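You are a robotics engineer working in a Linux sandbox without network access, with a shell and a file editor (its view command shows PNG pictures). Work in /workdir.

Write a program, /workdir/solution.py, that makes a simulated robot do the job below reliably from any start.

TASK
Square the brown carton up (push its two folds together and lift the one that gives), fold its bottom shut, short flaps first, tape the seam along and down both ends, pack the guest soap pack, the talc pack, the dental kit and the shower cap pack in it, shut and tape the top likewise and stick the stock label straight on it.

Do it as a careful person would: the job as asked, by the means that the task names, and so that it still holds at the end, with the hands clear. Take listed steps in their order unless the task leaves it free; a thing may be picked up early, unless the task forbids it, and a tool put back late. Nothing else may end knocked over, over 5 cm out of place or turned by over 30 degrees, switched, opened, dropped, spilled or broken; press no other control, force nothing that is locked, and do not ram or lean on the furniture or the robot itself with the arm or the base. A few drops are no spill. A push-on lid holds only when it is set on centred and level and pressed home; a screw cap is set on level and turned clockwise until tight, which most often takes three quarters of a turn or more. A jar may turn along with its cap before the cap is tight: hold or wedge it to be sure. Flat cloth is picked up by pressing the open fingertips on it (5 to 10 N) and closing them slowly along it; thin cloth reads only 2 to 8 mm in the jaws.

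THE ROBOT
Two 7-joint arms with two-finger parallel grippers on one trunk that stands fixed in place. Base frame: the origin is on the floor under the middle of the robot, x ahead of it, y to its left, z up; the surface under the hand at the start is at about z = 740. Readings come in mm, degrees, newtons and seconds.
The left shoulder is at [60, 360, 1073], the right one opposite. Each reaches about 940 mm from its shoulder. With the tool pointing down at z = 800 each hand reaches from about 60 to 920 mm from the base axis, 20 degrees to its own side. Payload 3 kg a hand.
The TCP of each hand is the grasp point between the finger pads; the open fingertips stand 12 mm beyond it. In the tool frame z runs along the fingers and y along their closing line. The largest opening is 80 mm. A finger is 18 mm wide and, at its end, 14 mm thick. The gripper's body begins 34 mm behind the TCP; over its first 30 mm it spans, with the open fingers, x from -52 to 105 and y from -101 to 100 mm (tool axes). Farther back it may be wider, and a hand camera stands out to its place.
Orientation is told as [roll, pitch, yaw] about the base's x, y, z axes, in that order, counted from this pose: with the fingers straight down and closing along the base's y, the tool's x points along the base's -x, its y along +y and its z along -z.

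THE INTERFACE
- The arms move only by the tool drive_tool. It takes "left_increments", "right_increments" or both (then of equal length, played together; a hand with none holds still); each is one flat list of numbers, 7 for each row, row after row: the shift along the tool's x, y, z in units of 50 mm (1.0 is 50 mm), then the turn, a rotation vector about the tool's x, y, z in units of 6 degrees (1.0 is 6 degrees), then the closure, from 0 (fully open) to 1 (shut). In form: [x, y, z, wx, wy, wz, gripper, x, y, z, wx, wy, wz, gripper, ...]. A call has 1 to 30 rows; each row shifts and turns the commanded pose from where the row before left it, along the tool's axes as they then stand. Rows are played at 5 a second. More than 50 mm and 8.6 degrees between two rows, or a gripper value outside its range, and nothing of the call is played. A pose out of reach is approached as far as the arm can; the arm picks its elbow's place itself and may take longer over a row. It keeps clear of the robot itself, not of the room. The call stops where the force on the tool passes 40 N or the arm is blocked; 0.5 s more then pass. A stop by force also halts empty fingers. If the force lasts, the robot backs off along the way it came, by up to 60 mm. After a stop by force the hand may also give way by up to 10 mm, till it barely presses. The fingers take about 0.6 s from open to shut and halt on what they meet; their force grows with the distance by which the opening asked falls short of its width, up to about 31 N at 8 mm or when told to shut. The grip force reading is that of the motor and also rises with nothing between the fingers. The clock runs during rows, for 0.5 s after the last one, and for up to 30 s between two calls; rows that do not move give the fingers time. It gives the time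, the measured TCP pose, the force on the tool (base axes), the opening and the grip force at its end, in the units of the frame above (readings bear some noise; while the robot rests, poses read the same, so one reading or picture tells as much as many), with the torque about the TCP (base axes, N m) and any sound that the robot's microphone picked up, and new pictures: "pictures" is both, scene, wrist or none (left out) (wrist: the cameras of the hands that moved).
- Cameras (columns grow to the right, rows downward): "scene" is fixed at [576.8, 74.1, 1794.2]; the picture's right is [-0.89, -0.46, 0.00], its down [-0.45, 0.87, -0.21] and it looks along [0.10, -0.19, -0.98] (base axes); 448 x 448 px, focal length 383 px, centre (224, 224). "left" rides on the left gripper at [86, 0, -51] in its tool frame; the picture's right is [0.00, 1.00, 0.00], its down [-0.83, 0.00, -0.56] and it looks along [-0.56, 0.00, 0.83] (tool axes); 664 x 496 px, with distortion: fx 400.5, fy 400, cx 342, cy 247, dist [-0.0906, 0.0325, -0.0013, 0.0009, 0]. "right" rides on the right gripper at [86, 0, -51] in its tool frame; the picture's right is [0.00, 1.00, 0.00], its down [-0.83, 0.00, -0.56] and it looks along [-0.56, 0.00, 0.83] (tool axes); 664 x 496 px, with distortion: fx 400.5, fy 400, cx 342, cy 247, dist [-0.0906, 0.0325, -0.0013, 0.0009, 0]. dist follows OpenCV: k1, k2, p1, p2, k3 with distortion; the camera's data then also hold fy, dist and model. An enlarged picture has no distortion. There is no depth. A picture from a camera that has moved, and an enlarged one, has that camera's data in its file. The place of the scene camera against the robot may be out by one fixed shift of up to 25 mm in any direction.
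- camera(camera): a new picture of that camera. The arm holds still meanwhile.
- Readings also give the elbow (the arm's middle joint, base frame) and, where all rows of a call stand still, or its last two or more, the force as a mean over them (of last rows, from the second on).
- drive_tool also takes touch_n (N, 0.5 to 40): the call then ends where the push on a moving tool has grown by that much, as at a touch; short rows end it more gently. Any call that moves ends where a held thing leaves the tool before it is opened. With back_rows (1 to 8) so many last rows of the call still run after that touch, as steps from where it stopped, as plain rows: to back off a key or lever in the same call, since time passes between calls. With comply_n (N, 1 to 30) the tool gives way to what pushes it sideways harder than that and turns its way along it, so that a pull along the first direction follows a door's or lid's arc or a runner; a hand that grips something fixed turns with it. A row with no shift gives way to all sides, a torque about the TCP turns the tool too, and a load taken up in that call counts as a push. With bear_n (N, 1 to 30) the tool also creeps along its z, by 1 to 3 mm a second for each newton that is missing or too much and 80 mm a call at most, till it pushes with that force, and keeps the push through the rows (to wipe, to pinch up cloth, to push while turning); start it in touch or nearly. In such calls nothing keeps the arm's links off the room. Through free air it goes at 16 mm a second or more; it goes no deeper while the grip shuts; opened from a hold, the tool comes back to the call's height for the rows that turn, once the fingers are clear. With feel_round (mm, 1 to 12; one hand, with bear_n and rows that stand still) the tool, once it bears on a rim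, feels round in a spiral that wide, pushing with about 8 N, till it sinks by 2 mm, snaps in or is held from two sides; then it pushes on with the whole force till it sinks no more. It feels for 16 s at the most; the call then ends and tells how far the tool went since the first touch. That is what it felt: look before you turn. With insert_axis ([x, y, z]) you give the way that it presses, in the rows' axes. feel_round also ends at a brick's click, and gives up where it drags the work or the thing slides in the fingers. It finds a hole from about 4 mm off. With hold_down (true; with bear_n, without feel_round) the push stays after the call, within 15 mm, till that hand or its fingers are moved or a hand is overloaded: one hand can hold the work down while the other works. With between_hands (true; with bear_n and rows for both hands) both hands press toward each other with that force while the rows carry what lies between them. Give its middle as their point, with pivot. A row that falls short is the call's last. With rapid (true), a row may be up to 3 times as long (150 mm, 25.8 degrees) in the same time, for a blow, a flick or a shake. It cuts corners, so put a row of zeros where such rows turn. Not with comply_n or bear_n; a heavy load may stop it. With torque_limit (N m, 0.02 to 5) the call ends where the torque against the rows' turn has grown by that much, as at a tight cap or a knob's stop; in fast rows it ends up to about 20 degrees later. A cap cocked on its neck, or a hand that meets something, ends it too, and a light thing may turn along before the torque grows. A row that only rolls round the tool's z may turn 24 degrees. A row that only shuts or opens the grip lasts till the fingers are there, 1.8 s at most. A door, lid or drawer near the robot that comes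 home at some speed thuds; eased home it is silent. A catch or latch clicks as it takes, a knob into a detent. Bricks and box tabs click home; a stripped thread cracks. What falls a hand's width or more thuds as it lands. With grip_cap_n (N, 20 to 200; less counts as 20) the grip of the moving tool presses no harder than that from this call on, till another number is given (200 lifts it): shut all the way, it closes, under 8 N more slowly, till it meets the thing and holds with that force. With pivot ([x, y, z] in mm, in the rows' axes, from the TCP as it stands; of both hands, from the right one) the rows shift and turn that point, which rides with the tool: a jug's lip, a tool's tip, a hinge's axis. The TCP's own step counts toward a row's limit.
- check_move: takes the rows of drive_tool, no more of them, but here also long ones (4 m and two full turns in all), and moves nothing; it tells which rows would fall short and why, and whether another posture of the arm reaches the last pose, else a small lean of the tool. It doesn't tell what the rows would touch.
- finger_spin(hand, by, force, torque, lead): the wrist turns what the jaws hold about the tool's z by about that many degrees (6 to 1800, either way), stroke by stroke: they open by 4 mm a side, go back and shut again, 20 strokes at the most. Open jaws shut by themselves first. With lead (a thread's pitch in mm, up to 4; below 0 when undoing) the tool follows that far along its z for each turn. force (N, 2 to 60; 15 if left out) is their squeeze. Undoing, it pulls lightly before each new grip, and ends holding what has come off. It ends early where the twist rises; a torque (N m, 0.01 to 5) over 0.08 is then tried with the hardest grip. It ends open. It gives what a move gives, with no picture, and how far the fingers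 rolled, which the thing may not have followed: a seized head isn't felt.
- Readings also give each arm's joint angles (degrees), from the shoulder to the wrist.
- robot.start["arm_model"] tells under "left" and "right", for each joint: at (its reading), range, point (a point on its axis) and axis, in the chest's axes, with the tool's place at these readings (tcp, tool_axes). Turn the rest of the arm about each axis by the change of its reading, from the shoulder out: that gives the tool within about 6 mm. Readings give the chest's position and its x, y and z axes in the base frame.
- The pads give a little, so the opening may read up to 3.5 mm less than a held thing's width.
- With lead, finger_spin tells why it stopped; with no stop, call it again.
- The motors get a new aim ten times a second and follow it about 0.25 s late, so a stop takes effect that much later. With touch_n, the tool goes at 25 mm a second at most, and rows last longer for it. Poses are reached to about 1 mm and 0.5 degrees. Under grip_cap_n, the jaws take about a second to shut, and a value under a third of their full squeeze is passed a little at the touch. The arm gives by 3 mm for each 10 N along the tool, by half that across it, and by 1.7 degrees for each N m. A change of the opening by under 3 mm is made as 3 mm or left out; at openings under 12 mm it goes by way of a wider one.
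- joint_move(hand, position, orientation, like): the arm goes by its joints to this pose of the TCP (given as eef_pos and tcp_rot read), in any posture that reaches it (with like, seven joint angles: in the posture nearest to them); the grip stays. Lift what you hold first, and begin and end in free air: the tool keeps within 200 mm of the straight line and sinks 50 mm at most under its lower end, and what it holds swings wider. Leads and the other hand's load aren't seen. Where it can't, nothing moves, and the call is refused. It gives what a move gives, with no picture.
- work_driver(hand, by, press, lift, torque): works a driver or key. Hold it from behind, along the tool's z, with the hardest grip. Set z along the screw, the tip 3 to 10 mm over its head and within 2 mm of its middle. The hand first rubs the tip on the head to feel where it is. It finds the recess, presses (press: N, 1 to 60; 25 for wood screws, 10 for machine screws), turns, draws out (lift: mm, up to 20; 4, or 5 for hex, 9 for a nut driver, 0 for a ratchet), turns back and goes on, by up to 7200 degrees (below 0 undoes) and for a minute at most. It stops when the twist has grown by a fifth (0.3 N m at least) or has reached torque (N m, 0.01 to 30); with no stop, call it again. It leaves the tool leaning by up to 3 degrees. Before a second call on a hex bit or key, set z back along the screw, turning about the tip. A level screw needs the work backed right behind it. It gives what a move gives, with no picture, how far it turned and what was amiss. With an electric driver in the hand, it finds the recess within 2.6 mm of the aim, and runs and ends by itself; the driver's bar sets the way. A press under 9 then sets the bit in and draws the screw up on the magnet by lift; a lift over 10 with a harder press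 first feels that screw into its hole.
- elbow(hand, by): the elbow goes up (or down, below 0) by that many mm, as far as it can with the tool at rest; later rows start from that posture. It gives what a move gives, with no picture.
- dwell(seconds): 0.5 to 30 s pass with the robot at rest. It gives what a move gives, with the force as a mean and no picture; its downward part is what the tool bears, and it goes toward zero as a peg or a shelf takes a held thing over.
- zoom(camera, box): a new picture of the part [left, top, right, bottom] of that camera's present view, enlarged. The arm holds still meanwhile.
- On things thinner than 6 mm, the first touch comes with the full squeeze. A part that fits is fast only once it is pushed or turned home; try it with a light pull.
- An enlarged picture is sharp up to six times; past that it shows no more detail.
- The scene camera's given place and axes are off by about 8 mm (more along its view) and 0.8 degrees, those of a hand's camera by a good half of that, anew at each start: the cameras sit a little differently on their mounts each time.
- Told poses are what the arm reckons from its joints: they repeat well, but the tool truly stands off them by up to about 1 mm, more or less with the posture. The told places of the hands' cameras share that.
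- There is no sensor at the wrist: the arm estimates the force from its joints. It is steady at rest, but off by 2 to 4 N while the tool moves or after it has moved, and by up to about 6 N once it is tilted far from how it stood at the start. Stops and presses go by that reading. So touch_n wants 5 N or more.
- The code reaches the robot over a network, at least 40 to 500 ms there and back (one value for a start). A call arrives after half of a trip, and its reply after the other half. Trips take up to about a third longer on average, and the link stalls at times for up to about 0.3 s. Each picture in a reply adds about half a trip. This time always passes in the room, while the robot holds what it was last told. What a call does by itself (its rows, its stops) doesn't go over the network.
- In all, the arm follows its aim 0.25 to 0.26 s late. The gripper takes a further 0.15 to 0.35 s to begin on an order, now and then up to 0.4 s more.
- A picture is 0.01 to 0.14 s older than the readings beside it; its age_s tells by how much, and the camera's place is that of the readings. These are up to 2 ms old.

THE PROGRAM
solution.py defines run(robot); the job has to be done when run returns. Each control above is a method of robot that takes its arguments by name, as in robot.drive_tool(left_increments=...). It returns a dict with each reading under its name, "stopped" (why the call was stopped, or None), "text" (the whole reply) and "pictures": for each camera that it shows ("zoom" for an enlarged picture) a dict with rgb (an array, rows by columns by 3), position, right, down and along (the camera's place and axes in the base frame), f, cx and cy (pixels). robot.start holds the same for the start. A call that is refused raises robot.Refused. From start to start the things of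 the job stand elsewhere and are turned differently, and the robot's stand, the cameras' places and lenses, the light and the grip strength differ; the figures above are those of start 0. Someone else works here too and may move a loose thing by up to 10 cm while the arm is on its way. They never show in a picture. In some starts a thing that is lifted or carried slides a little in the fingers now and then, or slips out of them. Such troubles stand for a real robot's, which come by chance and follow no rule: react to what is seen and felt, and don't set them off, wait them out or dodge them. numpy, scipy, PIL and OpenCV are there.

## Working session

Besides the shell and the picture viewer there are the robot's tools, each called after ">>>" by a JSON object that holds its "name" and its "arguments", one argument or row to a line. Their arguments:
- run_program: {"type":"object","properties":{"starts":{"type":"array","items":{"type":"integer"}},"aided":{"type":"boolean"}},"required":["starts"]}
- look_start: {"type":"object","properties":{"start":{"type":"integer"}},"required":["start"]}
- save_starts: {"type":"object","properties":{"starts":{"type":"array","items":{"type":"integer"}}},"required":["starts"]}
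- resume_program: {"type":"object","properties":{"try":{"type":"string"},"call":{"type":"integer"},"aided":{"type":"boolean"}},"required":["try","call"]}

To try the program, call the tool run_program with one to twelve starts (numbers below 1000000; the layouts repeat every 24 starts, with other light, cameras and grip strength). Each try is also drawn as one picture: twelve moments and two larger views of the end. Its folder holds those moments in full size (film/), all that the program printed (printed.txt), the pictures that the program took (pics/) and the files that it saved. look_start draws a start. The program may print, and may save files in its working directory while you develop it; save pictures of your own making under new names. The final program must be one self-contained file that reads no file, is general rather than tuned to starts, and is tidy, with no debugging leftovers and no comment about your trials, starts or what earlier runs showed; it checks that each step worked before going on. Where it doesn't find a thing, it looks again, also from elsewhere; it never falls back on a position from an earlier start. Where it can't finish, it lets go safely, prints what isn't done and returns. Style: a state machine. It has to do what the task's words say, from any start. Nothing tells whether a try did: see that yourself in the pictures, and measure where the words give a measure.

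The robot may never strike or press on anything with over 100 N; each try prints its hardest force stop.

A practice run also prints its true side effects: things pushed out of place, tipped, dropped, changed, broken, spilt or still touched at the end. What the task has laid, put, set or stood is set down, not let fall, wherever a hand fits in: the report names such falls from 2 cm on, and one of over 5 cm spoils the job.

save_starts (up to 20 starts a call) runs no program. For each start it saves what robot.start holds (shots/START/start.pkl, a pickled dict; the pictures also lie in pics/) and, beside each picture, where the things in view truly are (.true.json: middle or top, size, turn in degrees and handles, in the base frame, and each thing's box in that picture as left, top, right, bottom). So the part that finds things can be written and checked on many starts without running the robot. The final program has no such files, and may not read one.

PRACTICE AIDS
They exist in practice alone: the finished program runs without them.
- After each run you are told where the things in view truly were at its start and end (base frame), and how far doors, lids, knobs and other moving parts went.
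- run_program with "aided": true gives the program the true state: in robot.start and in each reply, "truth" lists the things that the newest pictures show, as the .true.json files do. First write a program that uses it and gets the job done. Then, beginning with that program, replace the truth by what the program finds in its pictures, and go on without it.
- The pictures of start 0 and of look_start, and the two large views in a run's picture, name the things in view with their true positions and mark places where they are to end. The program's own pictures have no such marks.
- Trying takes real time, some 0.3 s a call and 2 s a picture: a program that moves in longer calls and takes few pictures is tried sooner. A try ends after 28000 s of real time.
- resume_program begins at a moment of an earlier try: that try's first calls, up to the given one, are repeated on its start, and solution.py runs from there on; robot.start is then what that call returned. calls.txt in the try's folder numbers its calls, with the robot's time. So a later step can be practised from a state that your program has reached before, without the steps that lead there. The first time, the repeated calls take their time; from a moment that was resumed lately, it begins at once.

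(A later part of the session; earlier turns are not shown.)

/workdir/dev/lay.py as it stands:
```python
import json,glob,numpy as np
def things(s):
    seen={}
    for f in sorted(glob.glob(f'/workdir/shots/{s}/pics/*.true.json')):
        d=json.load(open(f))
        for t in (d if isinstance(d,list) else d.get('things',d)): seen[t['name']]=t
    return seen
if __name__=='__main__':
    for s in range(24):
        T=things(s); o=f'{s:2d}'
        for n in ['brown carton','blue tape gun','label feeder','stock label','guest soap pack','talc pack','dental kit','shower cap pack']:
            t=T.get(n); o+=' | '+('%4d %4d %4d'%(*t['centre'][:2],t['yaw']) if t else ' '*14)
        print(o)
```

```bash
cd /workdir; cat src/f_job.py
```

```text
# ---------------------------------------------------------------- the job

SURVEY = [{"left": pose([480, 120, 1130], turn(EY, 8) @ DOWN), "right": pose([480, -480, 1130], turn(EY, 8) @ DOWN)},
          {"left": pose([560, 260, 1100], turn(EZ, -90) @ DOWN), "right": pose([560, -620, 1100], turn(EZ, 90) @ DOWN)}]
SEARCH = [{"left": pose([480, 300, 1130], turn(EY, 8) @ DOWN), "right": pose([480, -150, 1130], turn(EY, 8) @ DOWN)},
          {"left": pose([600, -100, 1100], DOWN), "right": pose([560, -600, 1100], DOWN)},
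          {"left": pose([400, 150, 1050], DOWN), "right": pose([400, -400, 1050], DOWN)}]
SURE = {"pack": 0.55, "gun": 0.65, "feeder": 0.55, "carton": 0.35}
# For each pack: its place across the open carton, the hand's roll there, and the height on which it comes to lie.
PACKING = {"talc pack": (48, 28, 20), "guest soap pack": (-12, -5, 11), "shower cap pack": (-4, 0, 40), "dental kit": (-2, 0, 67)}
LABEL_HAND = axes([cos(42), 0, -sin(42)], EY)
LABEL_HEIGHT = 75
LABEL_LINE = 36


def flap_point(hand, half, hinge, angle, radius, offset):
    """A point beside the flap on this hand's side: angle is inward from upright, offset is off the outer face."""
    return np.array([0, SIDE[hand] * (half - radius * sin(angle) + offset * cos(angle)),
                     hinge + radius * cos(angle) + offset * sin(angle)])


def backstop(lean, bite, height):
    """The left hand with its fingertips at the flat carton's left fold."""
    return tip_pose([0, 109 - bite, 1.5 + 18 * sin(lean) + height], inward("left", lean, EY), [-9, 0, 12.5])


class Job:
    """The state machine. Each state does one step, checks it, and returns the name of the next state."""

    def __init__(self, robot):
        self.robot, self.arms = robot, Arms(robot)
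        self.table = self.carton = None
        self.shape = "flat"
        self.bottom_up = self.across = True
        self.packed = []
        self.moves = 0

    @property
    def rim(self):
        return 179 if self.bottom_up else 105

    def both(self, function, *arguments):
        """Goals for both hands in the carton's frame: function(hand, *values) for each set of values."""
        return {hand: [self.carton @ function(hand, *values) for values in arguments] for hand in HANDS}

    def carton_box(self):
        if self.shape == "flat":
            return self.carton, (-127, 127), (-260, 110), (-50, 11)
        return open_carton_box(self.carton)

    # ------------------------------------------------------------ looking

    def search(self, finder, sure, views, *details):
        """Finds a thing in these views, or else in views from other places."""
        for poses in SEARCH + [None]:
            *found, score = finder(views, self.table.front, *details)
            if score > sure:
                return found
            if poses is None:
                raise Trouble("a thing is not to be found")
            self.rise(*HANDS)
            self.arms.travel(poses)
            views = self.arms.look(*HANDS)

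    def rise(self, *hands):
        self.arms.travel({hand: raised(self.arms.aim[hand], lack(self.arms.aim[hand][2, 3], TABLE + 290)) for hand in hands})

    def watch_carton(self):
        """Brings the hands to where their cameras see the carton from its two sides, and takes their pictures."""
        middle = -75 if self.shape == "flat" else 0
        self.arms.travel(self.both(lambda hand: pose([0, middle + SIDE[hand] * 206, 316],
                                                     inward(hand, 11, SIDE[hand] * EY)), ()), jaws=80)
        return self.arms.look(*HANDS)

    def find_carton(self):
        model = {"flat": FLAT_CARTON, "tube": tube_model(90)}.get(self.shape)
        model = model or [(["card"], block(*((157, 227) if self.across else (227, 157)), self.rim))]
        for _ in range(3):
            views = self.watch_carton()
            frame, score = fit(views, model, [self.carton], 18, 8, self.shape == "open")
            if score < SURE["carton"]:
                frame, score = fit(views, model, [self.carton], 120, 40, self.shape == "open")
            if score < SURE["carton"]:
                raise Trouble("the carton does not stand as it should")
            moved, self.carton = gap(frame, self.carton)[0], frame
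            if moved < 30:
                break
        return views

    def survey(self):
        arms = self.arms
        pictures = {hand: [] for hand in HANDS}
        for poses in SURVEY:
            arms.travel(poses)
            for hand in HANDS:
                pictures[hand].append(arms.picture(hand))

        def views_of(*hands):
            return [arms.view(hand, picture) for hand in hands for picture in pictures[hand]]

        for hand in HANDS:
            arms.mount[hand], arms.table_tone[hand] = find_mount(pictures[hand]), 0.0
            arms.table_tone[hand] = find_table_tone(views_of(hand))
        views = views_of(*HANDS)
        table = self.table = Table(280 + find_table_edge(views, np.array([280, -650, TABLE]), EX, 950), 0)
        table.left_end = 600 - find_table_edge(views, np.array([table.front + 20, 600, TABLE]), -EY, 300)
        self.carton, = self.search(find_flat_carton, SURE["carton"], views)
        table.gun, = self.search(find_gun, SURE["gun"], views)
        table.feeder, = self.search(find_feeder, SURE["feeder"], views)
        table.packs = {name: tuple(self.search(find_pack, SURE["pack"], views, name)) for name in PACKS}
        models = [(FLAT_CARTON, self.carton), (GUN, table.gun)]
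        models += [(pack_model(name, size), frame) for name, (frame, size) in table.packs.items()]
        for hand in HANDS:
            arms.mount[hand] = arms.mount[hand] @ find_squint(sightings(views_of(hand), models))
        table.choose_places(self.carton)
        return "clear_space"

    # ------------------------------------------------------------ packs

    def approach_pack(self, name, plan):
        """Brings the left hand over a pack and looks at it from there, till it lies where plan() took it to be."""
        arms, table = self.arms, self.table
        for _ in range(4):
            frame, size = table.packs[name]
            steps = plan()
            if steps is None:
                return None
            hover = raised(frame @ steps[0], 110)
            self.cross_over(hover, jaws=80)
            views = arms.look("left")
            seen, score = fit(views, pack_model(name, size), [frame], 15, 15)
            if score < SURE["pack"]:
                seen, size = self.search(find_pack, SURE["pack"], views, name)
            table.packs[name] = seen, size
            if gap(seen, frame)[0] < 10 and gap(seen, frame)[1] < 10:
                return steps
        raise Trouble(f"the {name} does not lie still")

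    def cross_over(self, goal, **options):
        """Takes the left hand to a goal by way of a height at which it clears all that stands on the table."""
        height = TABLE + (135 if self.shape == "flat" else 235)
        start = self.arms.aim["left"]
        vias = [raised(T, lack(T[2, 3], height)) for T in (start, goal)] if gap(start, goal)[0] > 30 else []
        self.arms.travel({"left": vias + [goal]}, **options)

    def take_pack(self, name, grasp, opening):
        arms = self.arms
        frame, size = self.table.packs[name]
        arms.go({"left": raised(frame @ grasp, 30)}, step=25, jaws=opening, rest=1)
        if arms.go({"left": frame @ grasp}, step=8, touch_n=12):
            raise Trouble(f"the fingers met something beside the {name}")
        arms.jaws(0, "left")
        if abs(arms.opening("left") + 1.5 - size[1]) > 6:
            raise Trouble(f"the {name} is not in the fingers")

    def set_pack_down(self, name, goal):
        arms = self.arms
        arms.go({"left": raised(goal, 22)}, step=20)
        arms.go({"left": raised(goal, -4)}, step=4, touch_n=7)
        arms.jaws(self.table.packs[name][1][1] + 9, "left")
        arms.travel({"left": raised(goal, 60)}, step=20)

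    def park(self, name):
        """Carries a pack to a free place, if it can be grasped. Tells whether it could."""
        table = self.table
        steps = self.approach_pack(name, lambda: table.parking(name, self.carton_box()))
        if steps:
            grasp, opening, place = steps
            self.take_pack(name, grasp, opening)
            self.cross_over(raised(place @ grasp, 40))
            self.set_pack_down(name, place @ grasp)
            table.packs[name] = place, table.packs[name][1]
        return bool(steps)

    def slide(self, name):
        """Draws a pack into the open with the fingertips on its top, if there is a way. Tells whether there is."""
        arms, table = self.arms, self.table
        steps = self.approach_pack(name, lambda: table.sliding(name, self.carton_box()))
        if steps:
            frame, size = table.packs[name]
            press, shift = frame @ steps[0], steps[1]
            arms.go({"left": raised(press, 15)}, step=25, jaws=4)
            depth = arms.press("left", lambda depth: raised(press, -depth), -EZ, 7, 3, -4, 8)
            arms.go({"left": shifted(raised(press, -depth), shift)}, step=8, rest=1)
            arms.travel({"left": shifted(raised(press, 60), shift)}, step=20)
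            table.packs[name] = shifted(frame, shift), size
        return bool(steps)

    def move_a_pack(self, names):
        """Moves one of these packs toward a better place. Tells whether any could be moved."""
        self.moves += 1
        return self.moves < 14 and (any(map(self.park, names)) or any(map(self.slide, names)))

    def clear_space(self):
        table = self.table
        names = sorted((name for name in PACKS if not table.well_placed(name)), key=lambda name: table.packs[name][0][0, 3])
        return "clear_space" if names and self.move_a_pack(names) else "drag"

    def pack(self):
        arms, table = self.arms, self.table
        name = next(name for name in PACKS if name not in self.packed)
        self.find_carton()
        arms.travel({"right": shifted(arms.aim["right"], -130 * EY)})

        def plan():
            grasps = table.grasps(name, table.packs[name][0], self.carton_box(), [PACKING_PITCH])
            return grasps[0][1:] if grasps else None

        steps = self.approach_pack(name, plan)
        if steps is None:
            if not self.move_a_pack([name]):
                raise Trouble(f"the {name} cannot be grasped")
            return "pack"
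        self.take_pack(name, *steps)
        across, roll, floor = PACKING[name]
        goal = self.carton @ pose([8, across, floor + table.packs[name][1][2] - 2], turn(EX, roll) @ pitched(PACKING_PITCH))
        self.cross_over(shifted(goal, (0, -across / 2, TABLE + 215 - goal[2, 3])))
        arms.go({"left": raised(goal, 50)}, step=25)
        self.set_pack_down(name, goal)
        arms.travel({"left": shifted(goal, (0, -across / 2, TABLE + 235 - goal[2, 3]))})
        self.packed.append(name)
        del table.packs[name]
        return "pack" if table.packs else "fold_short"

    # ------------------------------------------------------------ the carton

    def drag(self):
        """Slides the flat carton to where both hands have room at its folds."""
        arms, goal = self.arms, self.table.squaring_place
        self.find_carton()
        if gap(self.carton, goal)[0] < 12 and gap(self.carton, goal)[1] < 4:
            return "square"
        self.moves += 1
        if self.moves > 20:
            raise Trouble("the flat carton does not slide")

        def hand(frame, height):
            return frame @ pose([0, -60, height], DOWN)

        arms.travel({"left": shifted(arms.aim["left"], 120 * EY), "right": hand(self.carton, 120)})
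        arms.go({"right": hand(self.carton, 40)})
        depth = arms.press("right", lambda depth: hand(self.carton, -depth), -EZ, 14, 3.3, -28, -12)
        arms.go({"right": hand(goal, -depth)}, step=10, spin=2, rest=2)
        arms.travel({"right": hand(goal, 120)})
        self.carton = goal
        return "drag"

    def square(self):
        """Pushes the folds together and lifts the right one, so that the walls part and stay a little apart."""
        arms = self.arms

        def hand_at(hand, angle, slack=0, height=0):
            bite = np.interp(angle, (8, 25, 65), (11, 3, 1)) - slack
            if hand == "left":
                return backstop(np.interp(angle, (15, 45), (0, 27)), bite, height)
            place = [0, bite - 110 - 150 * cos(angle) - 4 * sin(angle), 1.5 + 150 * sin(angle) + height]
            return tip_pose(place, inward(hand, np.interp(angle, (25, 60), (-8, 0)), -EY), [-9, 0, 12.5])

        arms.travel(self.both(hand_at, (0, 22, 120)), jaws=44)
        arms.go(self.both(hand_at, (0, 22, 20)), step=25)
        arms.go(self.both(hand_at, (0, 22)), step=6, rest=1)
        arms.go(self.both(hand_at, (0,)), step=4, rest=3)
        arms.go(self.both(hand_at, *((angle,) for angle in (*range(1, 9), *range(10, 26, 3)))), step=12, rest=2)
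        if -arms.force("right")[1] > 16:
            raise Trouble("the folds do not give")
        arms.go(self.both(hand_at, *((angle,) for angle in range(29, 70, 4))), step=12, rest=2)
        arms.go({"right": [self.carton @ hand_at("right", angle, 2) for angle in range(62, 12, -6)]}, step=15, rest=2)
        arms.travel({"right": [self.carton @ hand_at("right", 14, 25), self.carton @ hand_at("right", 14, 25, 90)]})
        return "set_walls"

    def set_walls(self):
        """Takes the right fold between the fingers and bends the walls past upright, so that they stay upright."""
        arms = self.arms

        def hook(angle, slack=0, height=0):
            reach = 111.5 + 150 * cos(angle) + np.interp(angle, (20, 85, 135), (-2, 2, 14)) + slack
            return self.carton @ tip_pose([0, -reach, 150 * sin(angle) - 4 + height], inward("right", 9, -EX), [0, -40, 11])

        arms.travel({"right": hook(20, 25, 70)}, jaws=80)
        arms.go({"right": [hook(20, 25), hook(20)]}, step=10, rest=2)
        idle = arms.force("right")
        arms.go({"right": [hook(angle) for angle in range(25, 56, 5)]}, step=12, rest=2)
        arms.go({"right": [hook(angle, 0, (angle - 55) / 10) for angle in range(60, 86, 5)]}, step=12, rest=2)
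        depth = arms.press("right", lambda depth: hook(85, 0, -depth), -EZ, 13, 3, -3, 10, idle)
        arms.travel({"left": [self.carton @ backstop(27, -20, 0), self.carton @ backstop(27, -130, 250)]}, step=30)
        arms.go({"right": [hook(angle, 0, -depth) for angle in range(89, 110, 4)]}, step=12, rest=2)
        arms.go({"right": [hook(angle, 0, 1 - depth) for angle in range(113, 125, 4)]}, step=12, rest=2)
        arms.go({"right": [hook(angle, 0, 2 - depth) for angle in range(125, 135, 3)]}, step=12, rest=2)
        self.robot.dwell(seconds=9)
        arms.go({"right": [hook(angle, 0, 7 - depth) for angle in range(130, 85, -5)]}, step=12, rest=2)
        arms.travel({"right": hook(90, 30, 100)}, step=15)
        self.shape, self.table.flat_way = "tube", []
        return "stand_up"

    def stand_up(self):
        """Takes the squared carton between both hands and stands it up with its bottom on top."""
        arms = self.arms
        self.find_carton()

        def hand_at(hand, angle, height, overlap):
            return pose(height * EZ, turn(EY, angle)) @ pose([-10, SIDE[hand] * (125.5 - overlap), 33.5],
                                                             turn(EY, -18) @ inward(hand, 90, EZ))

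        arms.travel(self.both(hand_at, (0, 200, -45)), jaws=48)
        arms.go(self.both(hand_at, (0, 78.5, -15)), step=25, rest=2)
        arms.go(self.both(hand_at, (0, 78.5, 4)), step=4, rest=2)
        arms.go(self.both(hand_at, (0, 165, 4), (90, 170, 4), (90, 135, 4)), step=15, spin=6)
        arms.go(self.both(hand_at, (90, 126.5, 4)), step=4, rest=2)
        arms.go(self.both(hand_at, (90, 126.5, -25)), step=8)
        arms.travel(self.both(hand_at, (90, 300, -70)))
        self.shape = "open"
        return "fold_short"

    def fold_short(self):
        """Bends both short flaps in, so far past level that they do not spring up again."""
        arms = self.arms
        self.find_carton()
        first = 0 if self.bottom_up else -40

        def hand_at(hand, angle, offset=12, away=0):
            radius = np.interp(angle, (-40, 0, 60, 90, 135), (68, 58, 48, 42, 36))
            rotation = inward(hand, np.interp(angle, (135, 165), (25, 12)), -EX)
            place = flap_point(hand, 110, self.rim - 6, angle, radius, offset) + away * np.array([0, 0.3 * SIDE[hand], 1])
            return tip_pose(place, rotation, [0, -47 * SIDE[hand], 8])

        arms.travel(self.both(hand_at, (first, 30, 80)), jaws=80)
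        arms.go(self.both(hand_at, (first, 30)), step=25)
        arms.go(self.both(hand_at, *((angle,) for angle in np.linspace(first, 151, 19))), step=10, rest=3)
        self.robot.dwell(seconds=30)
        arms.go(self.both(hand_at, *((angle,) for angle in np.linspace(151, 40, 9))), step=15)
        arms.travel(self.both(hand_at, (40, 12, 100)))
        return "turn_carton"

    def turn_carton(self):
        """Pinches the near flap and gives the carton a quarter turn on the table, onto the work place."""
        arms = self.arms
        self.find_carton()
        splay = 30 if self.across and not self.bottom_up else 0
        half, hinge = (77, self.rim - 2) if self.across else (112, self.rim - 6)
        flap = np.array([-sin(splay), 0, cos(splay)])
        pinch = pose(np.array([-half, 0, hinge]) + 62 * flap, axes(-flap, EY))
        goal = self.table.work_place if self.across else on_table(*self.table.work_place[:2, 3], 0)
        turned = goal @ pose([0, 0, 0], turn(EZ, -90))
        over = pose([0, 0, -60])
        arms.travel({"left": raised(self.carton @ pinch @ over, 20), "right": shifted(arms.aim["right"], -130 * EY)}, jaws=56)
        arms.go({"left": [self.carton @ pinch @ over, self.carton @ pinch]}, step=20)
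        arms.jaws(0, "left")
        if not 0.8 < arms.opening("left") < 8:
            raise Trouble("the flap is not in the fingers")
        arms.go({"left": [blend(self.carton, turned, share) @ pinch for share in np.linspace(0, 1, 13)[1:]]}, step=15, rest=2)
        arms.jaws(56, "left")
        arms.travel({"left": turned @ pinch @ over})
        self.carton, self.across = goal, not self.across
        return "splay" if self.across else "fold_long"

    def fold_long(self):
        """Folds both long flaps down, then holds them shut with the left hand."""
        arms = self.arms
        self.find_carton()
        first = 0 if self.bottom_up else -40

        def hand_at(hand, angle, offset=14, away=0):
            place = flap_point(hand, 75, self.rim - 2, angle, np.interp(angle, (-40, 0, 80), (68, 62, 45)), offset)
            return tip_pose(place + away * np.array([0, SIDE[hand], 1]), inward(hand, 40, SIDE[hand] * EY), [0, 0, 4])

        def hold(height):
            return self.carton @ tip_pose([-85, 0, self.rim + height], axes([sin(20), 0, -cos(20)], -EX), [0, 0, 9])

        arms.travel(self.both(hand_at, (first, 45, 60)), jaws=64)
        arms.go(self.both(hand_at, (first, 45)), step=25)
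        arms.go(self.both(hand_at, (first,), (first / 2,), (0,), (15,)), step=10, rest=1)
        arms.go(self.both(hand_at, *((angle,) for angle in range(17, 46, 2))), rest=1)
        arms.go(self.both(hand_at, *((angle,) for angle in range(52, 89, 6))), step=12, rest=3)
        arms.go(self.both(hand_at, *((angle,) for angle in (70, 50, 30, 10))), step=15)
        arms.travel(self.both(hand_at, (10, 60, 70)))
        arms.travel({"left": hold(100), "right": shifted(arms.aim["right"], -130 * EY)}, jaws=80)
        for height, jaws in ((47, 76), (41, 66), (34, 57), (27, 49), (19, 43), (10, 38), (0, 38)):
            arms.go({"left": hold(height)}, step=8, jaws=jaws, rest=1)
        if arms.at("left")[2, 3] > hold(10)[2, 3]:
            raise Trouble("the long flaps do not shut")
        return "take_gun"

    def flip(self):
        """Takes the carton between both hands and turns it over onto its taped bottom."""
        arms = self.arms
        self.find_carton()

        def hand_at(hand, roll, height, overlap):
            tilt = np.interp(roll, (0, 180), (10, -25))
            return tip_pose([0, SIDE[hand] * (78.5 + 9 * abs(sin(tilt)) - overlap), height],
                            turn(EY, roll) @ inward(hand, 90 - tilt, -EZ), [0, 0, 12])

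        arms.travel(self.both(hand_at, (90, 270, -70), (0, 220, -60)), jaws=60)
        arms.go(self.both(hand_at, (0, 119, -15)), step=25, rest=2)
        arms.go(self.both(hand_at, (0, 119, 4)), step=4, rest=2)
        arms.go(self.both(hand_at, *((roll, 190, 4) for roll in range(0, 181, 30)), (180, 70, 4)), step=15, spin=5)
        arms.go(self.both(hand_at, (180, 61.5, 4)), step=4, rest=2)
        arms.go(self.both(hand_at, (180, 62, -25)), step=8)
        arms.travel(self.both(hand_at, (180, 250, -70)))
        self.shape, self.bottom_up = "open", False
        return "splay"

    def splay(self):
        """Bends the top flaps on the left and right outward, to make way for the hand that packs."""
        arms = self.arms
        self.find_carton()
        half, hinge = (112, self.rim - 6) if self.across else (77, self.rim - 2)

        def hand_at(hand, angle, radius, offset):
            return tip_pose(flap_point(hand, half, hinge, -angle, radius, -offset), inward(hand, 18, SIDE[hand] * EY), [0, 0, 5])

        arms.travel(self.both(hand_at, (0, 150, 0)), jaws=56)
        arms.go(self.both(hand_at, (0, 100, 22), (0, 62, 22)), step=20)
        arms.go(self.both(hand_at, *((angle, 60, 11) for angle in np.linspace(8, 75, 10))), step=12, rest=2)
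        arms.travel(self.both(hand_at, *((angle, 62, 16) for angle in (60, 45, 30, 15)), (15, 150, 16)), step=20)
        return "pack" if self.across else "turn_carton"

    # ------------------------------------------------------------ tape and label

    def take_gun(self):
        arms, table = self.arms, self.table
        for _ in range(4):
            arms.travel({"right": [raised(table.gun @ GUN_GRASP, 260), raised(table.gun @ GUN_GRASP, 150)]}, jaws=80)
            views = arms.look("right")
            seen, score = fit(views, GUN, [table.gun], 15, 8)
            if score < SURE["gun"]:
                seen, score = find_gun(views, table.front)
            if score < SURE["gun"]:
                raise Trouble("the tape gun is not to be found")
            moved, table.gun = gap(seen, table.gun)[0], seen
            if moved < 15:
                break
        arms.go({"right": raised(table.gun @ GUN_GRASP, 40)}, step=25, jaws=56, rest=1)
        if arms.go({"right": table.gun @ GUN_GRASP}, step=8, touch_n=12):
            raise Trouble("the fingers met something beside the gun's handle")
        arms.jaws(0, "right")
        if not 17 < arms.opening("right") < 27:
            raise Trouble("the gun's handle is not in the fingers")
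        arms.travel({"right": raised(table.gun @ GUN_GRASP, 250)}, step=25)
        return "tape"

    def roller(self, x, height, pitch):
        return self.carton @ gun_pose(x, self.rim + height, pitch)

    def tape(self):
        """Rolls the tape up the far end, along the seam and down the near end, and cuts it there."""
        arms, roller = self.arms, self.roller

        def roll(*stations, step):
            arms.go({"right": [roller(*station) for station in stations]}, step=step, spin=3, rest=2)

        def side_hold(height):
            return self.carton @ tip_pose([21, 55, self.rim + height], inward("left", 45, EY), [0, 0, 4])

        arms.travel({"right": [shifted(roller(130, 90, 90), -160 * EY), roller(142, 40, 90), roller(140, -LEG, 90)]}, step=30)
        roll((130, -LEG, 90), step=3)
        roll((115, -LEG, 90), step=3)
        roll((115, -20, 90), step=4)
        if "rip" not in arms.heard:
            print("no rip")
        roll((134, -18, 90), (134, 8, 90), (122, 20, 85), (104, 20, 80), step=6)
        top = -arms.press("right", lambda depth: roller(104, -depth, 80), -EZ, 11, 2.2, -18, 0)
        roll((31, top, 80), step=8)
        start = arms.aim["left"]
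        arms.go({"left": [shifted(start, (-10, 0, 40)), shifted(start, (-10, 150, 80)),
                          shifted(side_hold(39), (0, 40, 20)), side_hold(24)]}, jaws=80)
        arms.press("left", lambda depth: side_hold(-depth), -EZ, 11, 4, -19, 2)
        roll((-19, top, 75), (-60, top, 65), (-102, top + 1, 55), step=8)
        roll((-106, 19, 48), (-124, 17, 38), (-135, 2, 33), (-135, -21, 33), step=6)
        wall = arms.press("right", lambda x: roller(x, -21, 33), self.carton[:3, 0], 6, 1.5, -133, -112)
        roll((wall, -LEG, 33), step=4)
        for pitch in range(40, 61, 4):
            roll((wall, -LEG, pitch), step=4)
            if "snap" in arms.heard:
                break
        else:
            raise Trouble("the tape does not cut")
        roll((-148, -LEG, pitch), step=8)
        arms.travel({"left": [raised(arms.aim["left"], 40), shifted(arms.aim["left"], (0, 170, 110))]})
        arms.travel({"right": [roller(-150, 60, 60), shifted(roller(-100, 90, 70), -160 * EY)]})
        self.shape = "open" if self.bottom_up else "shut"
        return "put_gun_back"

    def put_gun_back(self):
        arms, rest = self.arms, self.table.gun @ GUN_GRASP
        arms.travel({"right": [raised(rest, 250), raised(rest, 25)]})
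        arms.go({"right": raised(rest, -4)}, step=4, touch_n=8)
        arms.jaws(56, "right")
        arms.travel({"right": raised(rest, 260)})
        return "flip" if self.bottom_up else "take_label"

    def take_label(self):
        """Peels the label off the feeder by its free end."""
        arms, table = self.arms, self.table
        self.find_carton()
        arms.travel({"right": shifted(arms.aim["right"], -130 * EY)})

        def at_feeder(*stations):
            return {"left": [table.feeder @ pose([x, 0, LABEL_HEIGHT + z], LABEL_HAND) for x, z in stations]}

        for _ in range(4):
            arms.travel(at_feeder((-120, 150), (-120, 70)), jaws=80)
            views = arms.look("left")
            seen, score = fit(views, FEEDER, [table.feeder], 15, 8)
            if score < SURE["feeder"]:
                seen, = self.search(find_feeder, SURE["feeder"], views)
            moved, table.feeder = gap(seen, table.feeder)[0], seen
            if moved < 15:
                break
        arms.go(at_feeder((-80, 4)), step=20, jaws=36)
        arms.go(at_feeder((-54, 4)), step=8, rest=1)
        arms.go(at_feeder((-48, 14)), step=3, jaws=16, rest=1)
        arms.go(at_feeder((-41, 19)), step=3, rest=1)
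        arms.jaws(0, "left")
        arms.go(at_feeder((-36, 30), (-28, 45), (-15, 65), (0, 85), (0, 110), (-20, 150)), step=6)
        return "lay_label"

    def lay_label(self):
        """Bends the label onto the carton beside the seam; the right hand holds it there while the left lets go."""
        arms = self.arms

        def at_carton(*stations):
            return {"left": [self.carton @ pose([x, LABEL_LINE, self.rim + 1.5 + z], LABEL_HAND) for x, z in stations]}

        def thumb(height, away=0):
            rotation = turn(EZ, 20) @ inward("right", 50, EZ)
            return self.carton @ tip_pose([34, LABEL_LINE - 15 - away, self.rim + height], rotation, [-9, 0, 12.5])

        arms.travel(at_carton((-5, 130)), step=25)
        arms.go(at_carton((-5, 82), (-12, 70), (-22, 55), (-31, 38), (-37, 27)), step=4, rest=2)
        arms.travel({"right": [thumb(120, 120), thumb(25, 40), thumb(15)]}, jaws=6)
        arms.press("right", lambda depth: thumb(-depth), -EZ, 9, 4, -6, 8)
        arms.go(at_carton((-35, 27)), jaws=9, rest=3)
        arms.go(at_carton((-50, 27)), step=3, rest=2)
        arms.go(at_carton((-85, 30)), step=5)
        arms.travel(at_carton((-85, 120)))
        arms.travel({"right": [thumb(25), thumb(150, 150)]})
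        return "smooth_label"

    def smooth_label(self):
        """Presses the label down with the fingertips, from end to end."""
        arms = self.arms

        def tips(x, height):
            return self.carton @ pose([x, LABEL_LINE, self.rim + 12.5 + height], DOWN)

        arms.travel({"left": tips(40, 60)}, jaws=26)
        depth = arms.press("left", lambda depth: tips(40, -depth), -EZ, 8, 3, -8, 8)
        arms.go({"left": [tips(x, height) for x in (20, 0, -20, -42) for height in (8, -depth, -depth, 8)]}, step=10)
        arms.travel({"left": tips(-42, 100)})
        self.find_carton()
        return "done"

    def run(self, state="survey"):
        while state != "done":
            state = getattr(self, state)()


def run(robot):
    Job(robot).run()
```

```bash
cd /workdir; cat dev/harness.py dev/mk.py; cat dev/p.sh; cat dev/last.py; ls dev; ls runs | tail -8
```

```text
# ======== dev harness
import pickle, base64, time, traceback
np.set_printoptions(precision=1, suppress=True, linewidth=220)
class Counting:
    def __init__(self, robot, n):
        self._r=robot; self.n=n; self.start=robot.start; self.Refused=robot.Refused; self.truth={}; self.note(robot.start)
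    def note(self,r):
        for t in r.get('truth',[]) or []: self.truth[t['name']]=t
        if r.get('truth'): self.last=r['truth']
    def __getattr__(self,k):
        f=getattr(self._r,k)
        def g(**kw):
            self.n+=1; r=f(**kw); self.note(r); return r
        return g
V=set(); CUR=['']
_go=Arms.go
def _vgo(self,goals,*a,**o):
    try: return _go(self,goals,*a,**o)
    finally:
        extra=[l for l in self.now['text'].split('\n') if not l.startswith(('time_s','left_','right_','chest','left joints','right joints','stops so far','hardest press','heard'))]
        if CUR[0] in V or 'all' in V or (extra and 'touch_n' not in o):
            s=f'\n    #{self.robot.n}'
            for h in goals: s+=f" {h[0].upper()} p={self.at(h)[:3,3].round()} e={self.at(h)[:3,3]-self.aim[h][:3,3]} F={self.force(h)} o={self.opening(h)}"
            print(s,self.heard[:60],' / '.join(extra)[:260],end='')
SPLIT=set(); EVERY=[1]
def _sgo(self,goals,*a,**o):
    n=max(len(g) if isinstance(g,list) else 1 for g in goals.values())
    if CUR[0] not in SPLIT or n<3: return _vgo(self,goals,*a,**o)
    for k in range(0,n,EVERY[0]):
        part={h:(g[k:k+EVERY[0]] or g[-1:]) if isinstance(g,list) else g for h,g in goals.items()}
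        r=_vgo(self,part,*a,**{**o,'rest':2,'pictures':'scene'}); print('        ',flaps(self.robot))
        if r: return r
    return False
Arms.go=_sgo
_fit=fit
FITS=[]
def fit(views,model,guesses,*a,**o):
    r=_fit(views,model,guesses,*a,**o); FITS.append(r)
    if 'fit' in V and CUR[0]!='survey' and r[0] is not None: print(f'    fit {model[0][0][0]} {r[0][:2,3]} {yaw_of(r[0]):.1f} s={r[1]:.2f} moved {gap(r[0],guesses[0])[0]:.1f}')
    return r
def true_carton(robot):
    T={t['name']:t for t in getattr(robot,'last',[])}; c=T.get('brown carton')
    if not c: return None
    W=[T[k]['now'] for k in ('brown carton back wall',) if k in T] or [180-T[k]['now'] for k in ('brown carton left wall','brown carton right wall') if k in T] or [90]
    if c.get('tilt',0)<45: return on_table(*c['centre'][:2],c['yaw']+90)
    sg=1 if c['centre'][2]>830 else -1
    a=c['yaw']+sg*90+sg*(W[0]-90)*-1
    return on_table(c['centre'][0]+77*cos(a),c['centre'][1]+77*sin(a),c['yaw'])
def flaps(robot):
    T={t['name'].replace('brown carton ',''):t for t in getattr(robot,'last',[])}; s=''
    N={''.join(w[0] for w in n.split()):t['now'] for n,t in T.items() if 'now' in t}
    s='W=%g '%(N.get('lw') or N.get('rw') or 180-N.get('bw',180))
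    for e in 'bt': s+=e.upper()+'['+' '.join('%.0f'%N[k+e+'f'] if k+e+'f' in N else '.' for k in 'lrfb')+'] '
    C=true_carton(robot)
    if C is not None:
        s+=f"t{T['brown carton'].get('tilt')}"
        for n in PACKS:
            if n in T and np.linalg.norm(np.array(T[n]['centre'][:2])-C[:2,3])<110:
                s+=f" {n[:3]}={apply(inverse(C),T[n]['centre']).round().astype(int).tolist()}t{T[n].get('tilt')}"
    return s
_fc=Job.find_carton
def _vfc(self,*a,**o):
    try: return _fc(self,*a,**o)
    finally:
        C=true_carton(self.robot); e='' if C is None else f'e={self.carton[:2,3]-C[:2,3]} {wrap(yaw_of(self.carton)-yaw_of(C),90):.1f}'
        print(f'  C {self.carton[:2,3].round()} {yaw_of(self.carton):.0f} s={FITS[-1][1]:.2f} {e} {flaps(self.robot)}')
Job.find_carton=_vfc
def cmp(job):
    T=job.robot.truth; tb=job.table; s=f'    front {tb.front} left {tb.left_end} Q {tb.squaring_place[:2,3]} W {tb.work_place[:2,3]} {yaw_of(tb.work_place):.0f};'
    for n,f,dy,per in [('brown carton',job.carton,90,180),('blue tape gun',tb.gun,0,360),('stock label',tb.feeder,90,180)]+[(n,p[0],0,180) for n,p in tb.packs.items()]:
        if n in T: s+=f" {n[:6]} {f[:2,3]-T[n]['centre'][:2]} {wrap(yaw_of(f)-T[n]['yaw']-dy,per):.1f}"
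    print(s)
def state_of(job):
    d={k:v for k,v in job.__dict__.items() if k not in ('robot','arms','table')}
    return dict(job=d,table=job.table.__dict__ if job.table else None,arms={k:v for k,v in job.arms.__dict__.items() if k not in ('robot','now')},n=job.robot.n)
class Stop(BaseException): pass
STATES=[k for k in 'survey clear_space drag square set_walls stand_up fold_short turn_carton fold_long take_gun tape put_gun_back flip splay pack label smooth_label take_label lay_label hold_flaps check_tape'.split() if hasattr(Job,k)]
def wrap_state(name):
    f=getattr(Job,name)
    def g(self):
        if COUNT[0]<=0 or name==STOP: print('STOP at',name,self.robot.n); pickle.dump((name,state_of(self)),open(f'state_{self.robot.n}.pkl','wb')); raise Stop
        COUNT[0]-=1; CUR[0]=name
        pickle.dump((name,state_of(self)),open(f'state_{self.robot.n}.pkl','wb'))
        print(f"[{name} {self.robot.n}]",end='')
        r=f(self)
        if name=='survey': cmp(self)
        return r
    setattr(Job,name,g)
for k in STATES: wrap_state(k)
def run(robot):
    if SAVED:
        name,st=pickle.loads(base64.b64decode(SAVED)); job=Job(Counting(robot,st['n'])); job.__dict__.update(st['job']); job.arms.__dict__.update(st['arms'])
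        if st['table']: job.table=Table(0,0); job.table.__dict__.update(st['table'])
        name={'label':'take_label'}.get(name,name)
        for h in HANDS:
            if gap(job.arms.at(h),job.arms.aim[h])[0]>20: print('AIM RESET',h); job.arms.aim[h]=job.arms.at(h)
    else: name='survey'; job=Job(Counting(robot,0))
    try: job.run(name)
    except Stop: pass
    except Trouble as e: print('TROUBLE',e,[f'{f.name}:{f.lineno}' for f in traceback.extract_tb(e.__traceback__)][2:])
    except Exception: print(traceback.format_exc()[-900:])
    print('END',job.robot.n,job.arms.now['time_s'])
    if FINAL: job.robot.camera(camera='scene'); print(flaps(job.robot))
# usage: mk.py [from=RUN:CALL] [stop=state] [n=count] [v=a,b] [final=1] | mk.py final
import sys,glob,base64
src=''.join(open(f).read() for f in sorted(glob.glob('/workdir/src/*.py')))
if sys.argv[1:]!=['final']:
    o=dict(a.split('=') for a in sys.argv[1:]); saved=''
    if 'from' in o:
        r,c=o['from'].split(':'); saved=base64.b64encode(open(glob.glob(f'/workdir/runs/{r}*/state_{c}.pkl')[0],'rb').read()).decode()
    src+=open('/workdir/dev/harness.py').read()+f"\nSAVED={saved!r}\nSTOP={o.get('stop')!r}\nCOUNT=[{o.get('n',999)}]\nV.update({o.get('v','').split(',')!r})\nFINAL={int(o.get('final',1))}\nSPLIT.update({o.get('split','').split(',')!r})\nEVERY[0]={o.get('every',1)}\n"
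    if 'extra' in o: src+=open('/workdir/dev/'+o['extra']).read()
compile(src,'s','exec'); open('/workdir/solution.py','w').write(src)
#!/bin/bash
# print the log of the newest run (or of run $1)
cd /workdir/runs; for d in $(ls -d ${1:-$(ls -d [0-9]* | tail -1)}*); do echo "== $d"; cut -c1-${2:-200} $d/printed.txt; done
# usage: last.py run n cols [crop l t r b scale for scene]
from vis import *
import glob,sys
run=sorted(glob.glob(f'/workdir/runs/{sys.argv[1]}*'))[-1]; n=int(sys.argv[2]); cols=int(sys.argv[3])
fs=sorted(glob.glob(run+'/pics/*.png'),key=lambda f:(int(f.split('/')[-1].split('_')[0]),f))[-n:]
ims=[]
for f in fs:
    c=load(f); im=c['rgb']
    if 'scene' in f:
        if len(sys.argv)>4:
            l,t,r,b=map(int,sys.argv[4:8]); im=im[t:b,l:r]
        s=496/im.shape[0]; im=cv2.resize(im,None,fx=s,fy=s,interpolation=cv2.INTER_CUBIC)
    else:
        g=im.astype(float); g=g/np.percentile(g.reshape(-1,3),97,axis=0)*230; im=g.clip(0,255).astype(np.uint8)
    im=np.ascontiguousarray(im); cv2.putText(im,f.split('/')[-1][:-4],(3,12),0,.45,(255,255,0)); ims.append(im)
save(tile(ims,cols),'/workdir/dev/m1.png')
base0.py
dbg.py
e1.py
e10.py
e11.py
e12.py
e13.py
e14.py
e15.py
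e16.py
e17.py
e18.py
e19.py
e2.py
e20.py
e21.py
e22.py
e23.py
e24.py
e25.py
e26.py
e27.py
e28.py
e29.py
e3.py
e30.py
e31.py
e32.py
e33.py
e4.py
e5.py
e6.py
e7.py
e8.py
e9.py
gun.py
harness.py
k1.py
k2.py
kin.py
last.py
lay.py
lib.py
m1.png
m2.png
mk.py
mk.sh
mont.py
mounts.pkl
off.py
ortho.py
p.sh
pv.py
r_000_left.png
r_000_right.png
r_000_scene.png
r_001_right.png
r_002_zoom.png
r_003_right.png
r_003_zoom.png
r_004_right.png
r_005_right.png
r_006_right.png
r_008_right.png
r_011_right.png
r_012_left.png
r_013_left.png
r_014_left.png
r_017_left.png
r_018_right.png
r_018_scene.png
r_019_left.png
r_020_left.png
steps.py
t1.py
t_col.py
t_find.py
t_geo.py
t_m3.py
t_m4.py
t_mount.py
t_mount2.py
t_plan.py
t_show.py
t_sv.py
vis.py
x1.py
x2.py
061_start6
062_start6
063_start6
064_start6
065_start6
066_start0
066_start13
066_start16
```

```bash
cd /workdir; dev/p.sh 066 220 | head -90; ls runs/066_start16 runs/066_start16/film; cat dev/off.py; cat dev/t_plan.py | head -60; cat dev/x1.py
```

```text
== 066_start0
[survey 0]    front 517.0 left 441.0 Q [ 657. -170.] W [ 667. -140.] 0; brown  [-0.7 -0.1] 0.9 blue t [1.7 0.9] 0.3 stock  [-1.4 -2. ] -1.0 talc p [-1.  -3.2] -0.9 guest  [-1.5 -1.4] -0.1 shower [-1.5 -2.4] -0.4 dental [
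[clear_space 6][clear_space 16][clear_space 26][drag 26]  C [ 738. -216.] 3 s=0.54 e=[ 1.5 -0.6] 0.2 W=2 B[0 -0 . .] T[0 -0 . 0] t0
[drag 37]  C [ 661. -169.] 0 s=0.57 e=[1.7 0.8] 0.1 W=2 B[0 -0 . 0] T[0 -0 . .] t0
[square 40][set_walls 48]TROUBLE there is nothing to press on ['g:1379', 'set_walls:1017', 'press:497']
END 56 110.7
W=14.8 B[0 . 0 0] T[0 . 0 0] t0
== 066_start13
[survey 0]    front 421.0 left 447.0 Q [ 531. -210.] W [ 561. -250.] 15; brown  [3.2 1.8] 0.3 blue t [6.1 1.6] -0.2 stock  [3.3 3.1] 0.1 talc p [1.2 2.1] 0.5 guest  [-0.1  1.1] 1.3 shower [1.  2.1] 0.3 dental [0.9 3.1] 0
[clear_space 6][clear_space 16]
    #17 L p=[ 787.  388. 1198.] e=[0. 0. 0.] F=[ 0.6 -0.9 -0.5] o=79.5  left hand out of reach, approached as far as the arm can: row 12 (row 12: the arm is stretched; short by 24.0 mm and 5.0 degrees)TROUBLE a hand cann
END 17 37.2
W=0 B[. -0 . 0] T[. . . .] t0
== 066_start16
[survey 0]    front 322.0 left 444.0 Q [ 452. -170.] W [ 482. -260.] 25; brown  [-0.3  1.2] -0.7 blue t [3.1 0.5] -0.8 stock  [0.7 0.4] -0.7 talc p [-0.5 -0.2] -0.1 guest  [-1.3  0.7] -0.4 shower [-2.   0.7] -0.5 dental 
[clear_space 6][clear_space 16][clear_space 26][drag 26]  C [ 478. -171.] -17 s=0.56 e=[-1.3  0.7] -0.1 W=2 B[0 -0 . 0] T[0 -0 . .] t0
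[drag 38]  C [ 477. -172.] -16 s=0.57 e=[-1.   1.1] 0.5 W=2 B[0 . 0 .] T[0 -0 . 0] t0
[drag 49]  C [ 475. -172.] -16 s=0.58 e=[-1.6  0.8] 0.3 W=2 B[0 . 0 .] T[0 -0 . 0] t0
[drag 60]  C [ 474. -172.] -15 s=0.58 e=[-1.   1.2] -0.3 W=2 B[0 . 0 .] T[0 -0 . 0] t0
[drag 71]  C [ 473. -172.] -15 s=0.58 e=[-1.8  0.7] 0.3 W=2 B[0 . 0 .] T[0 -0 . 0] t0
[drag 82]  C [ 473. -172.] -14 s=0.58 e=[-1.8  0.7] 0.6 W=2 B[0 . 0 .] T[0 -0 . 0] t0
[drag 93]  C [ 472. -172.] -14 s=0.58 e=[-1.6  0.8] 0.0 W=2 B[0 . 0 .] T[0 -0 . 0] t0
[drag 104]  C [ 469. -176.] -11 s=0.37 e=[-4.8 -3. ] 2.9 W=2 B[0 . 0 .] T[0 -0 . 0] t0
[drag 115]  C [ 468. -174.] -11 s=0.46 e=[-3.9 -1.6] 1.9 W=2 B[0 . 0 .] T[0 -0 . 0] t0
[drag 126]  C [ 468. -170.] -11 s=0.55 e=[-2.   1.1] 0.9 W=2 B[0 . 0 .] T[0 -0 . 0] t0
[drag 137]  C [ 467. -170.] -11 s=0.58 e=[-2.9  0.5] 0.9 W=2 B[0 . 0 .] T[0 -0 . 0] t0
[drag 148]  C [ 469. -171.] -11 s=0.57 e=[-1.5  1.3] 0.0 W=2 B[0 . 0 .] T[0 -0 . 0] t0
[drag 158]  C [ 468. -171.] -11 s=0.58 e=[-1.4  0.7] 0.3 W=2 B[0 . 0 .] T[0 -0 . 0] t0
[drag 169]  C [ 467. -171.] -10 s=0.59 e=[-2.1  0.8] 0.6 W=2 B[0 . 0 .] T[0 -0 . 0] t0
[drag 180]  C [ 467. -172.] -10 s=0.56 e=[-1.3  0.1] -0.1 W=2 B[0 . 0 .] T[0 -0 . 0] t0
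[drag 190]  C [ 467. -172.] -9 s=0.59 e=[-1.2  0.1] 0.5 W=2 B[0 . 0 .] T[0 -0 . 0] t0
[drag 201]  C [ 467. -173.] -9 s=0.57 e=[-1.3  0.4] -0.2 W=2 B[0 . 0 .] T[0 -0 . 0] t0
[drag 212]  C [ 466. -173.] -9 s=0.57 e=[-1.1 -0.5] 0.1 W=2 B[0 . 0 .] T[0 -0 . 0] t0
[drag 223]  C [ 465. -172.] -8 s=0.56 e=[-0.7  0.3] -0.4 W=2 B[0 . 0 .] T[0 -0 . 0] t0
TROUBLE the flat carton does not slide ['g:1379', 'drag:968']
END 226 411.7
W=2 B[0 . 0 .] T[0 -0 . 0] t0
runs/066_start16:
calls.txt
film
film.png
pics
printed.txt
solution.py
state_0.pkl
state_104.pkl
state_115.pkl
state_126.pkl
state_137.pkl
state_148.pkl
state_158.pkl
state_16.pkl
state_169.pkl
state_180.pkl
state_190.pkl
state_201.pkl
state_212.pkl
state_223.pkl
state_26.pkl
state_38.pkl
state_49.pkl
state_6.pkl
state_60.pkl
state_71.pkl
state_82.pkl
state_93.pkl

runs/066_start16/film:
00_0s.png
01_31s.png
02_50s.png
03_74s.png
04_96s.png
05_121s.png
06_157s.png
07_191s.png
08_238s.png
09_298s.png
10_356s.png
11_413s.png
import sys,pickle,time,glob,os,json
exec(''.join(open(f).read() for f in sorted(glob.glob('/workdir/src/[a-f]_*.py'))))
from vis import tile, save, load
np.set_printoptions(precision=2,suppress=True,linewidth=200)
def pics(run):
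    d=sorted(glob.glob(f'/workdir/runs/{run}*'))[-1]
    return {os.path.basename(f)[:-4]:f for f in sorted(glob.glob(d+'/pics/*.png'))}
def state(run,call=None):
    d=sorted(glob.glob(f'/workdir/runs/{run}*'))[-1]
    fs=sorted(glob.glob(d+'/state_*.pkl'),key=lambda f:int(f.split('_')[-1][:-4]))
    return pickle.load(open(fs[-1] if call is None else d+f'/state_{call}.pkl','rb'))[1]
def draw(im,view,model,frame,col=(0,255,0),open_top=False):
    for _,c in model:
        for p in view.project(apply(frame,outline(view,c,frame,open_top).points)): cv2.circle(im,(int(round(p[0])),int(round(p[1]))),1,col,-1)
import sys,pickle,time,glob,os
exec(''.join(open(f).read() for f in sorted(glob.glob('/workdir/src/[a-e]_*.py'))))
from vis import tile, save
from lay import things
np.set_printoptions(precision=0,suppress=True,linewidth=200)
GUNS={0:(741,-596,-2),1:(634,-586,10),2:(662,-717,29),3:(772,-629,24),5:(673,-612,-2),7:(744,-641,9),8:(736,-637,10),9:(733,-623,10),10:(811,-558,35),11:(684,-636,10)}
FRONT={0:517,1:420,2:418,3:517,4:367,5:468,6:467,7:518,8:517,9:517,10:517,11:468,12:517,13:468,14:468,15:468,16:320,17:517,18:567,19:418,20:468,21:517,22:468,23:517}
ims=[]
for s in (map(int,sys.argv[1:]) if sys.argv[1:] else range(24)):
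    T=things(s); t0=time.time(); c=T['brown carton']; flat=on_table(*c['centre'][:2],c['yaw']+90)
    tb=Table(FRONT[s],T['stock label']['centre'][1]+400)
    g=T.get('blue tape gun'); tb.gun=on_table(*g['centre'][:2],g['yaw']) if g else on_table(*GUNS.get(s,(FRONT[s]+220,c['centre'][1]-400,10)))
    tb.feeder=on_table(*T['stock label']['centre'][:2],T['stock label']['yaw']+90)
    tb.packs={n:(on_table(*T[n]['centre'][:2],T[n]['yaw']),PACKS[n][1]) for n in PACKS}
    tb.choose_places(flat); t1=time.time()
    im=np.full((230,330,3),255,np.uint8); P=lambda p:(int((500-p[1])/4),int((1100-p[0])/4+10))
    def poly(pts,col,w=1): cv2.polylines(im,[cv2.convexHull(np.array([P(p) for p in pts]))],True,col,w)
    poly(footprint(flat,(-127,127),(-260,110)),(200,200,200)); poly(footprint(tb.squaring_place,(-127,127),(-260,110)),(200,120,0)); poly(footprint(tb.work_place,(-113,113),(-77,77)),(255,0,0),2)
    for p in tb.tall_things(): cv2.circle(im,P(p),1,(0,0,0),-1)
    cv2.line(im,P((tb.front,tb.left_end)),P((tb.front,-900)),(0,0,0)); cv2.line(im,P((tb.front,tb.left_end)),P((1000,tb.left_end)),(0,0,0))
    o=''
    for n in PACKS: poly(pack_footprint(*tb.packs[n]),(150,150,255))
    box=(flat,(-127,127),(-260,110),(-50,11))
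    for _ in range(8):
        bad=[n for n in sorted(PACKS,key=lambda n:tb.packs[n][0][0,3]) if not tb.well_placed(n)]
        if not bad: break
        for n in bad:
            p=tb.parking(n,box)
            if p: 
                g,op,pl=p; o+=f' {n[:4]}(a{awkwardness(tb.packs[n][0]@g):.0f}/{awkwardness(pl@g):.0f})'; tb.packs[n]=(pl,tb.packs[n][1]); break
        else:
            n=bad[0]; p=tb.sliding(n,box)
            if not p: o+=' STUCK '+str(bad); break
            o+=f' slide {n[:4]} {p[1][:2]}'; tb.packs[n]=(shifted(tb.packs[n][0],p[1]),tb.packs[n][1]); poly(pack_footprint(*tb.packs[n]),(0,200,0))
    for n in PACKS:
        poly(pack_footprint(*tb.packs[n]),(0,0,255),2); o+=f' |{tb.packing_cost(n,tb.packs[n][0]):.0f}'
    W=tb.work_place; cv2.putText(im,str(s),(2,14),0,.5,(0,0,0)); ims.append(im)
    print(s,tb.squaring_place[:2,3],W[:2,3],round(yaw_of(W)),round(distance(SHOULDER['left'][None],W)),o,f'{t1-t0:.1f} {time.time()-t1:.1f}s')
save(tile(ims,4),'m1.png')
_g2=Arms.go
def _pgo(self,goals,*a,**o):
    r=_g2(self,goals,*a,**({'pictures':'scene',**o} if CUR[0] in V else o))
    if CUR[0] in V: print('      >',flaps(self.robot))
    return r
Arms.go=_pgo
```

```bash
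cd /workdir/dev; python3 lay.py | cut -c1-220
```

```text
 0 |  736 -215  -87 |                |  865  139  -56 |  843  124  -56 |  600   36 -112 |  702  232   49 |  717  -20 -122 |  586  151   29
 1 |  696 -190  -93 |                |  771   50  -90 |  745   50  -90 |  490   92   52 |  725  215   79 |  612  -33 -179 |  544  216 -146
 2 |  545 -319  -92 |                |  801  -62  -74 |  776  -69  -74 |  515  -61   32 |  500  142  104 |  645 -127   42 |  588   38   99
 3 |  648 -176  -56 |                |  882  103  -93 |  856  104  -93 |  745  182 -166 |  808  293 -146 |  602   67  -31 |  612  180   70
 4 |  510 -219  -82 |  590 -583    3 |                |  719  -51 -127 |  460  -29   89 |  662   80   75 |  489   94 -167 |  530  218  -41
 5 |  690 -199  -75 |                |  862   45  -67 |  839   35  -67 |  602  -15  -75 |  665  276  142 |  676   85   -8 |  560  112  180
 6 |  594  -94  -78 |  701 -497    4 |                |  818   93  -61 |  638  109   29 |  518  127 -121 |  556  240  -16 |  693  293   89
 7 |  720 -225  -90 |                |  871    0  -90 |  845    0  -90 |  597   54  110 |  730  175  174 |  731  -37   31 |  564  163  -40
 8 |  720 -225  -90 |                |                |  845    0  -90 |  591   10   14 |  849  150 -114 |  690   10  -93 |  732  177   44
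 9 |  658 -192  -72 |                |                |  877   26  -94 |  776  188   74 |  631  105 -171 |  675    0  168 |  671  190  153
10 |  661 -234  -55 |                |  890   -9  -92 |  864   -8  -92 |  592  -32  -85 |  775  177 -136 |  729   -5 -152 |  671  158   59
11 |  670 -225  -90 |                |  821    0  -90 |  795    0  -90 |  571  -33  -84 |  740  181  -57 |  597  138   81 |  510  119    9
12 |  649 -259  -53 |                |                |  838  -17  -82 |  628  -17   15 |  771  229 -144 |  752   30   83 |  597   79   -2
13 |  710 -209  -76 |                |  794   40  -95 |  768   42  -95 |  509  207  -33 |  645  209 -112 |  650   11 -108 |  761  169  -52
14 |  617 -159 -109 |                |  824   46  -65 |  801   35  -65 |  512  101 -105 |  754  230   79 |  659   90   25 |  613  194   -9
15 |  620 -314  -94 |                |  841    7 -114 |  818   18 -114 |  531 -100  155 |  699   97  -67 |  698 -131   23 |  603  108  -85
16 |  479 -172 -107 |                |  674   55  -84 |  648   53  -84 |  416   75   44 |  543  147  -74 |  680 -105  -58 |  638  232   30
17 |  720 -225  -90 |                |                |  845    0  -90 |  572  -44  -19 |  729  181  -66 |  731   20  164 |  583  140 -135
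18 |  724 -234 -102 |                |                |  903  -31  -93 |  649  -10 -104 |  741  210   88 |  776   35  141 |  620  119 -102
19 |  545 -194  -71 |                |  780   32  -81 |  754   28  -81 |  622   -1   99 |  735  225  133 |  596  188  -63 |  482  180  100
20 |  690 -149 -117 |  646 -539    8 |  754   91 -108 |  729   99 -108 |  507   98 -127 |  501  -32 -139 |  759  226  -10 |  574  252   63
21 |  648 -271  -92 |                |  895  -57 -109 |  871  -49 -109 |  769  -43  -90 |  607   -4 -115 |  686  -65  -86 |  582  106   54
22 |  670  -75  -90 |  684 -486   10 |                |  795  150  -90 |  564  201 -179 |  767  280 -146 |  708  109   79 |  610  302   86
23 |  720 -125  -90 |                |  871  100  -90 |  845  100  -90 |  731  327  -89 |  596  298 -110 |  747  103  120 |  646  192  102
```

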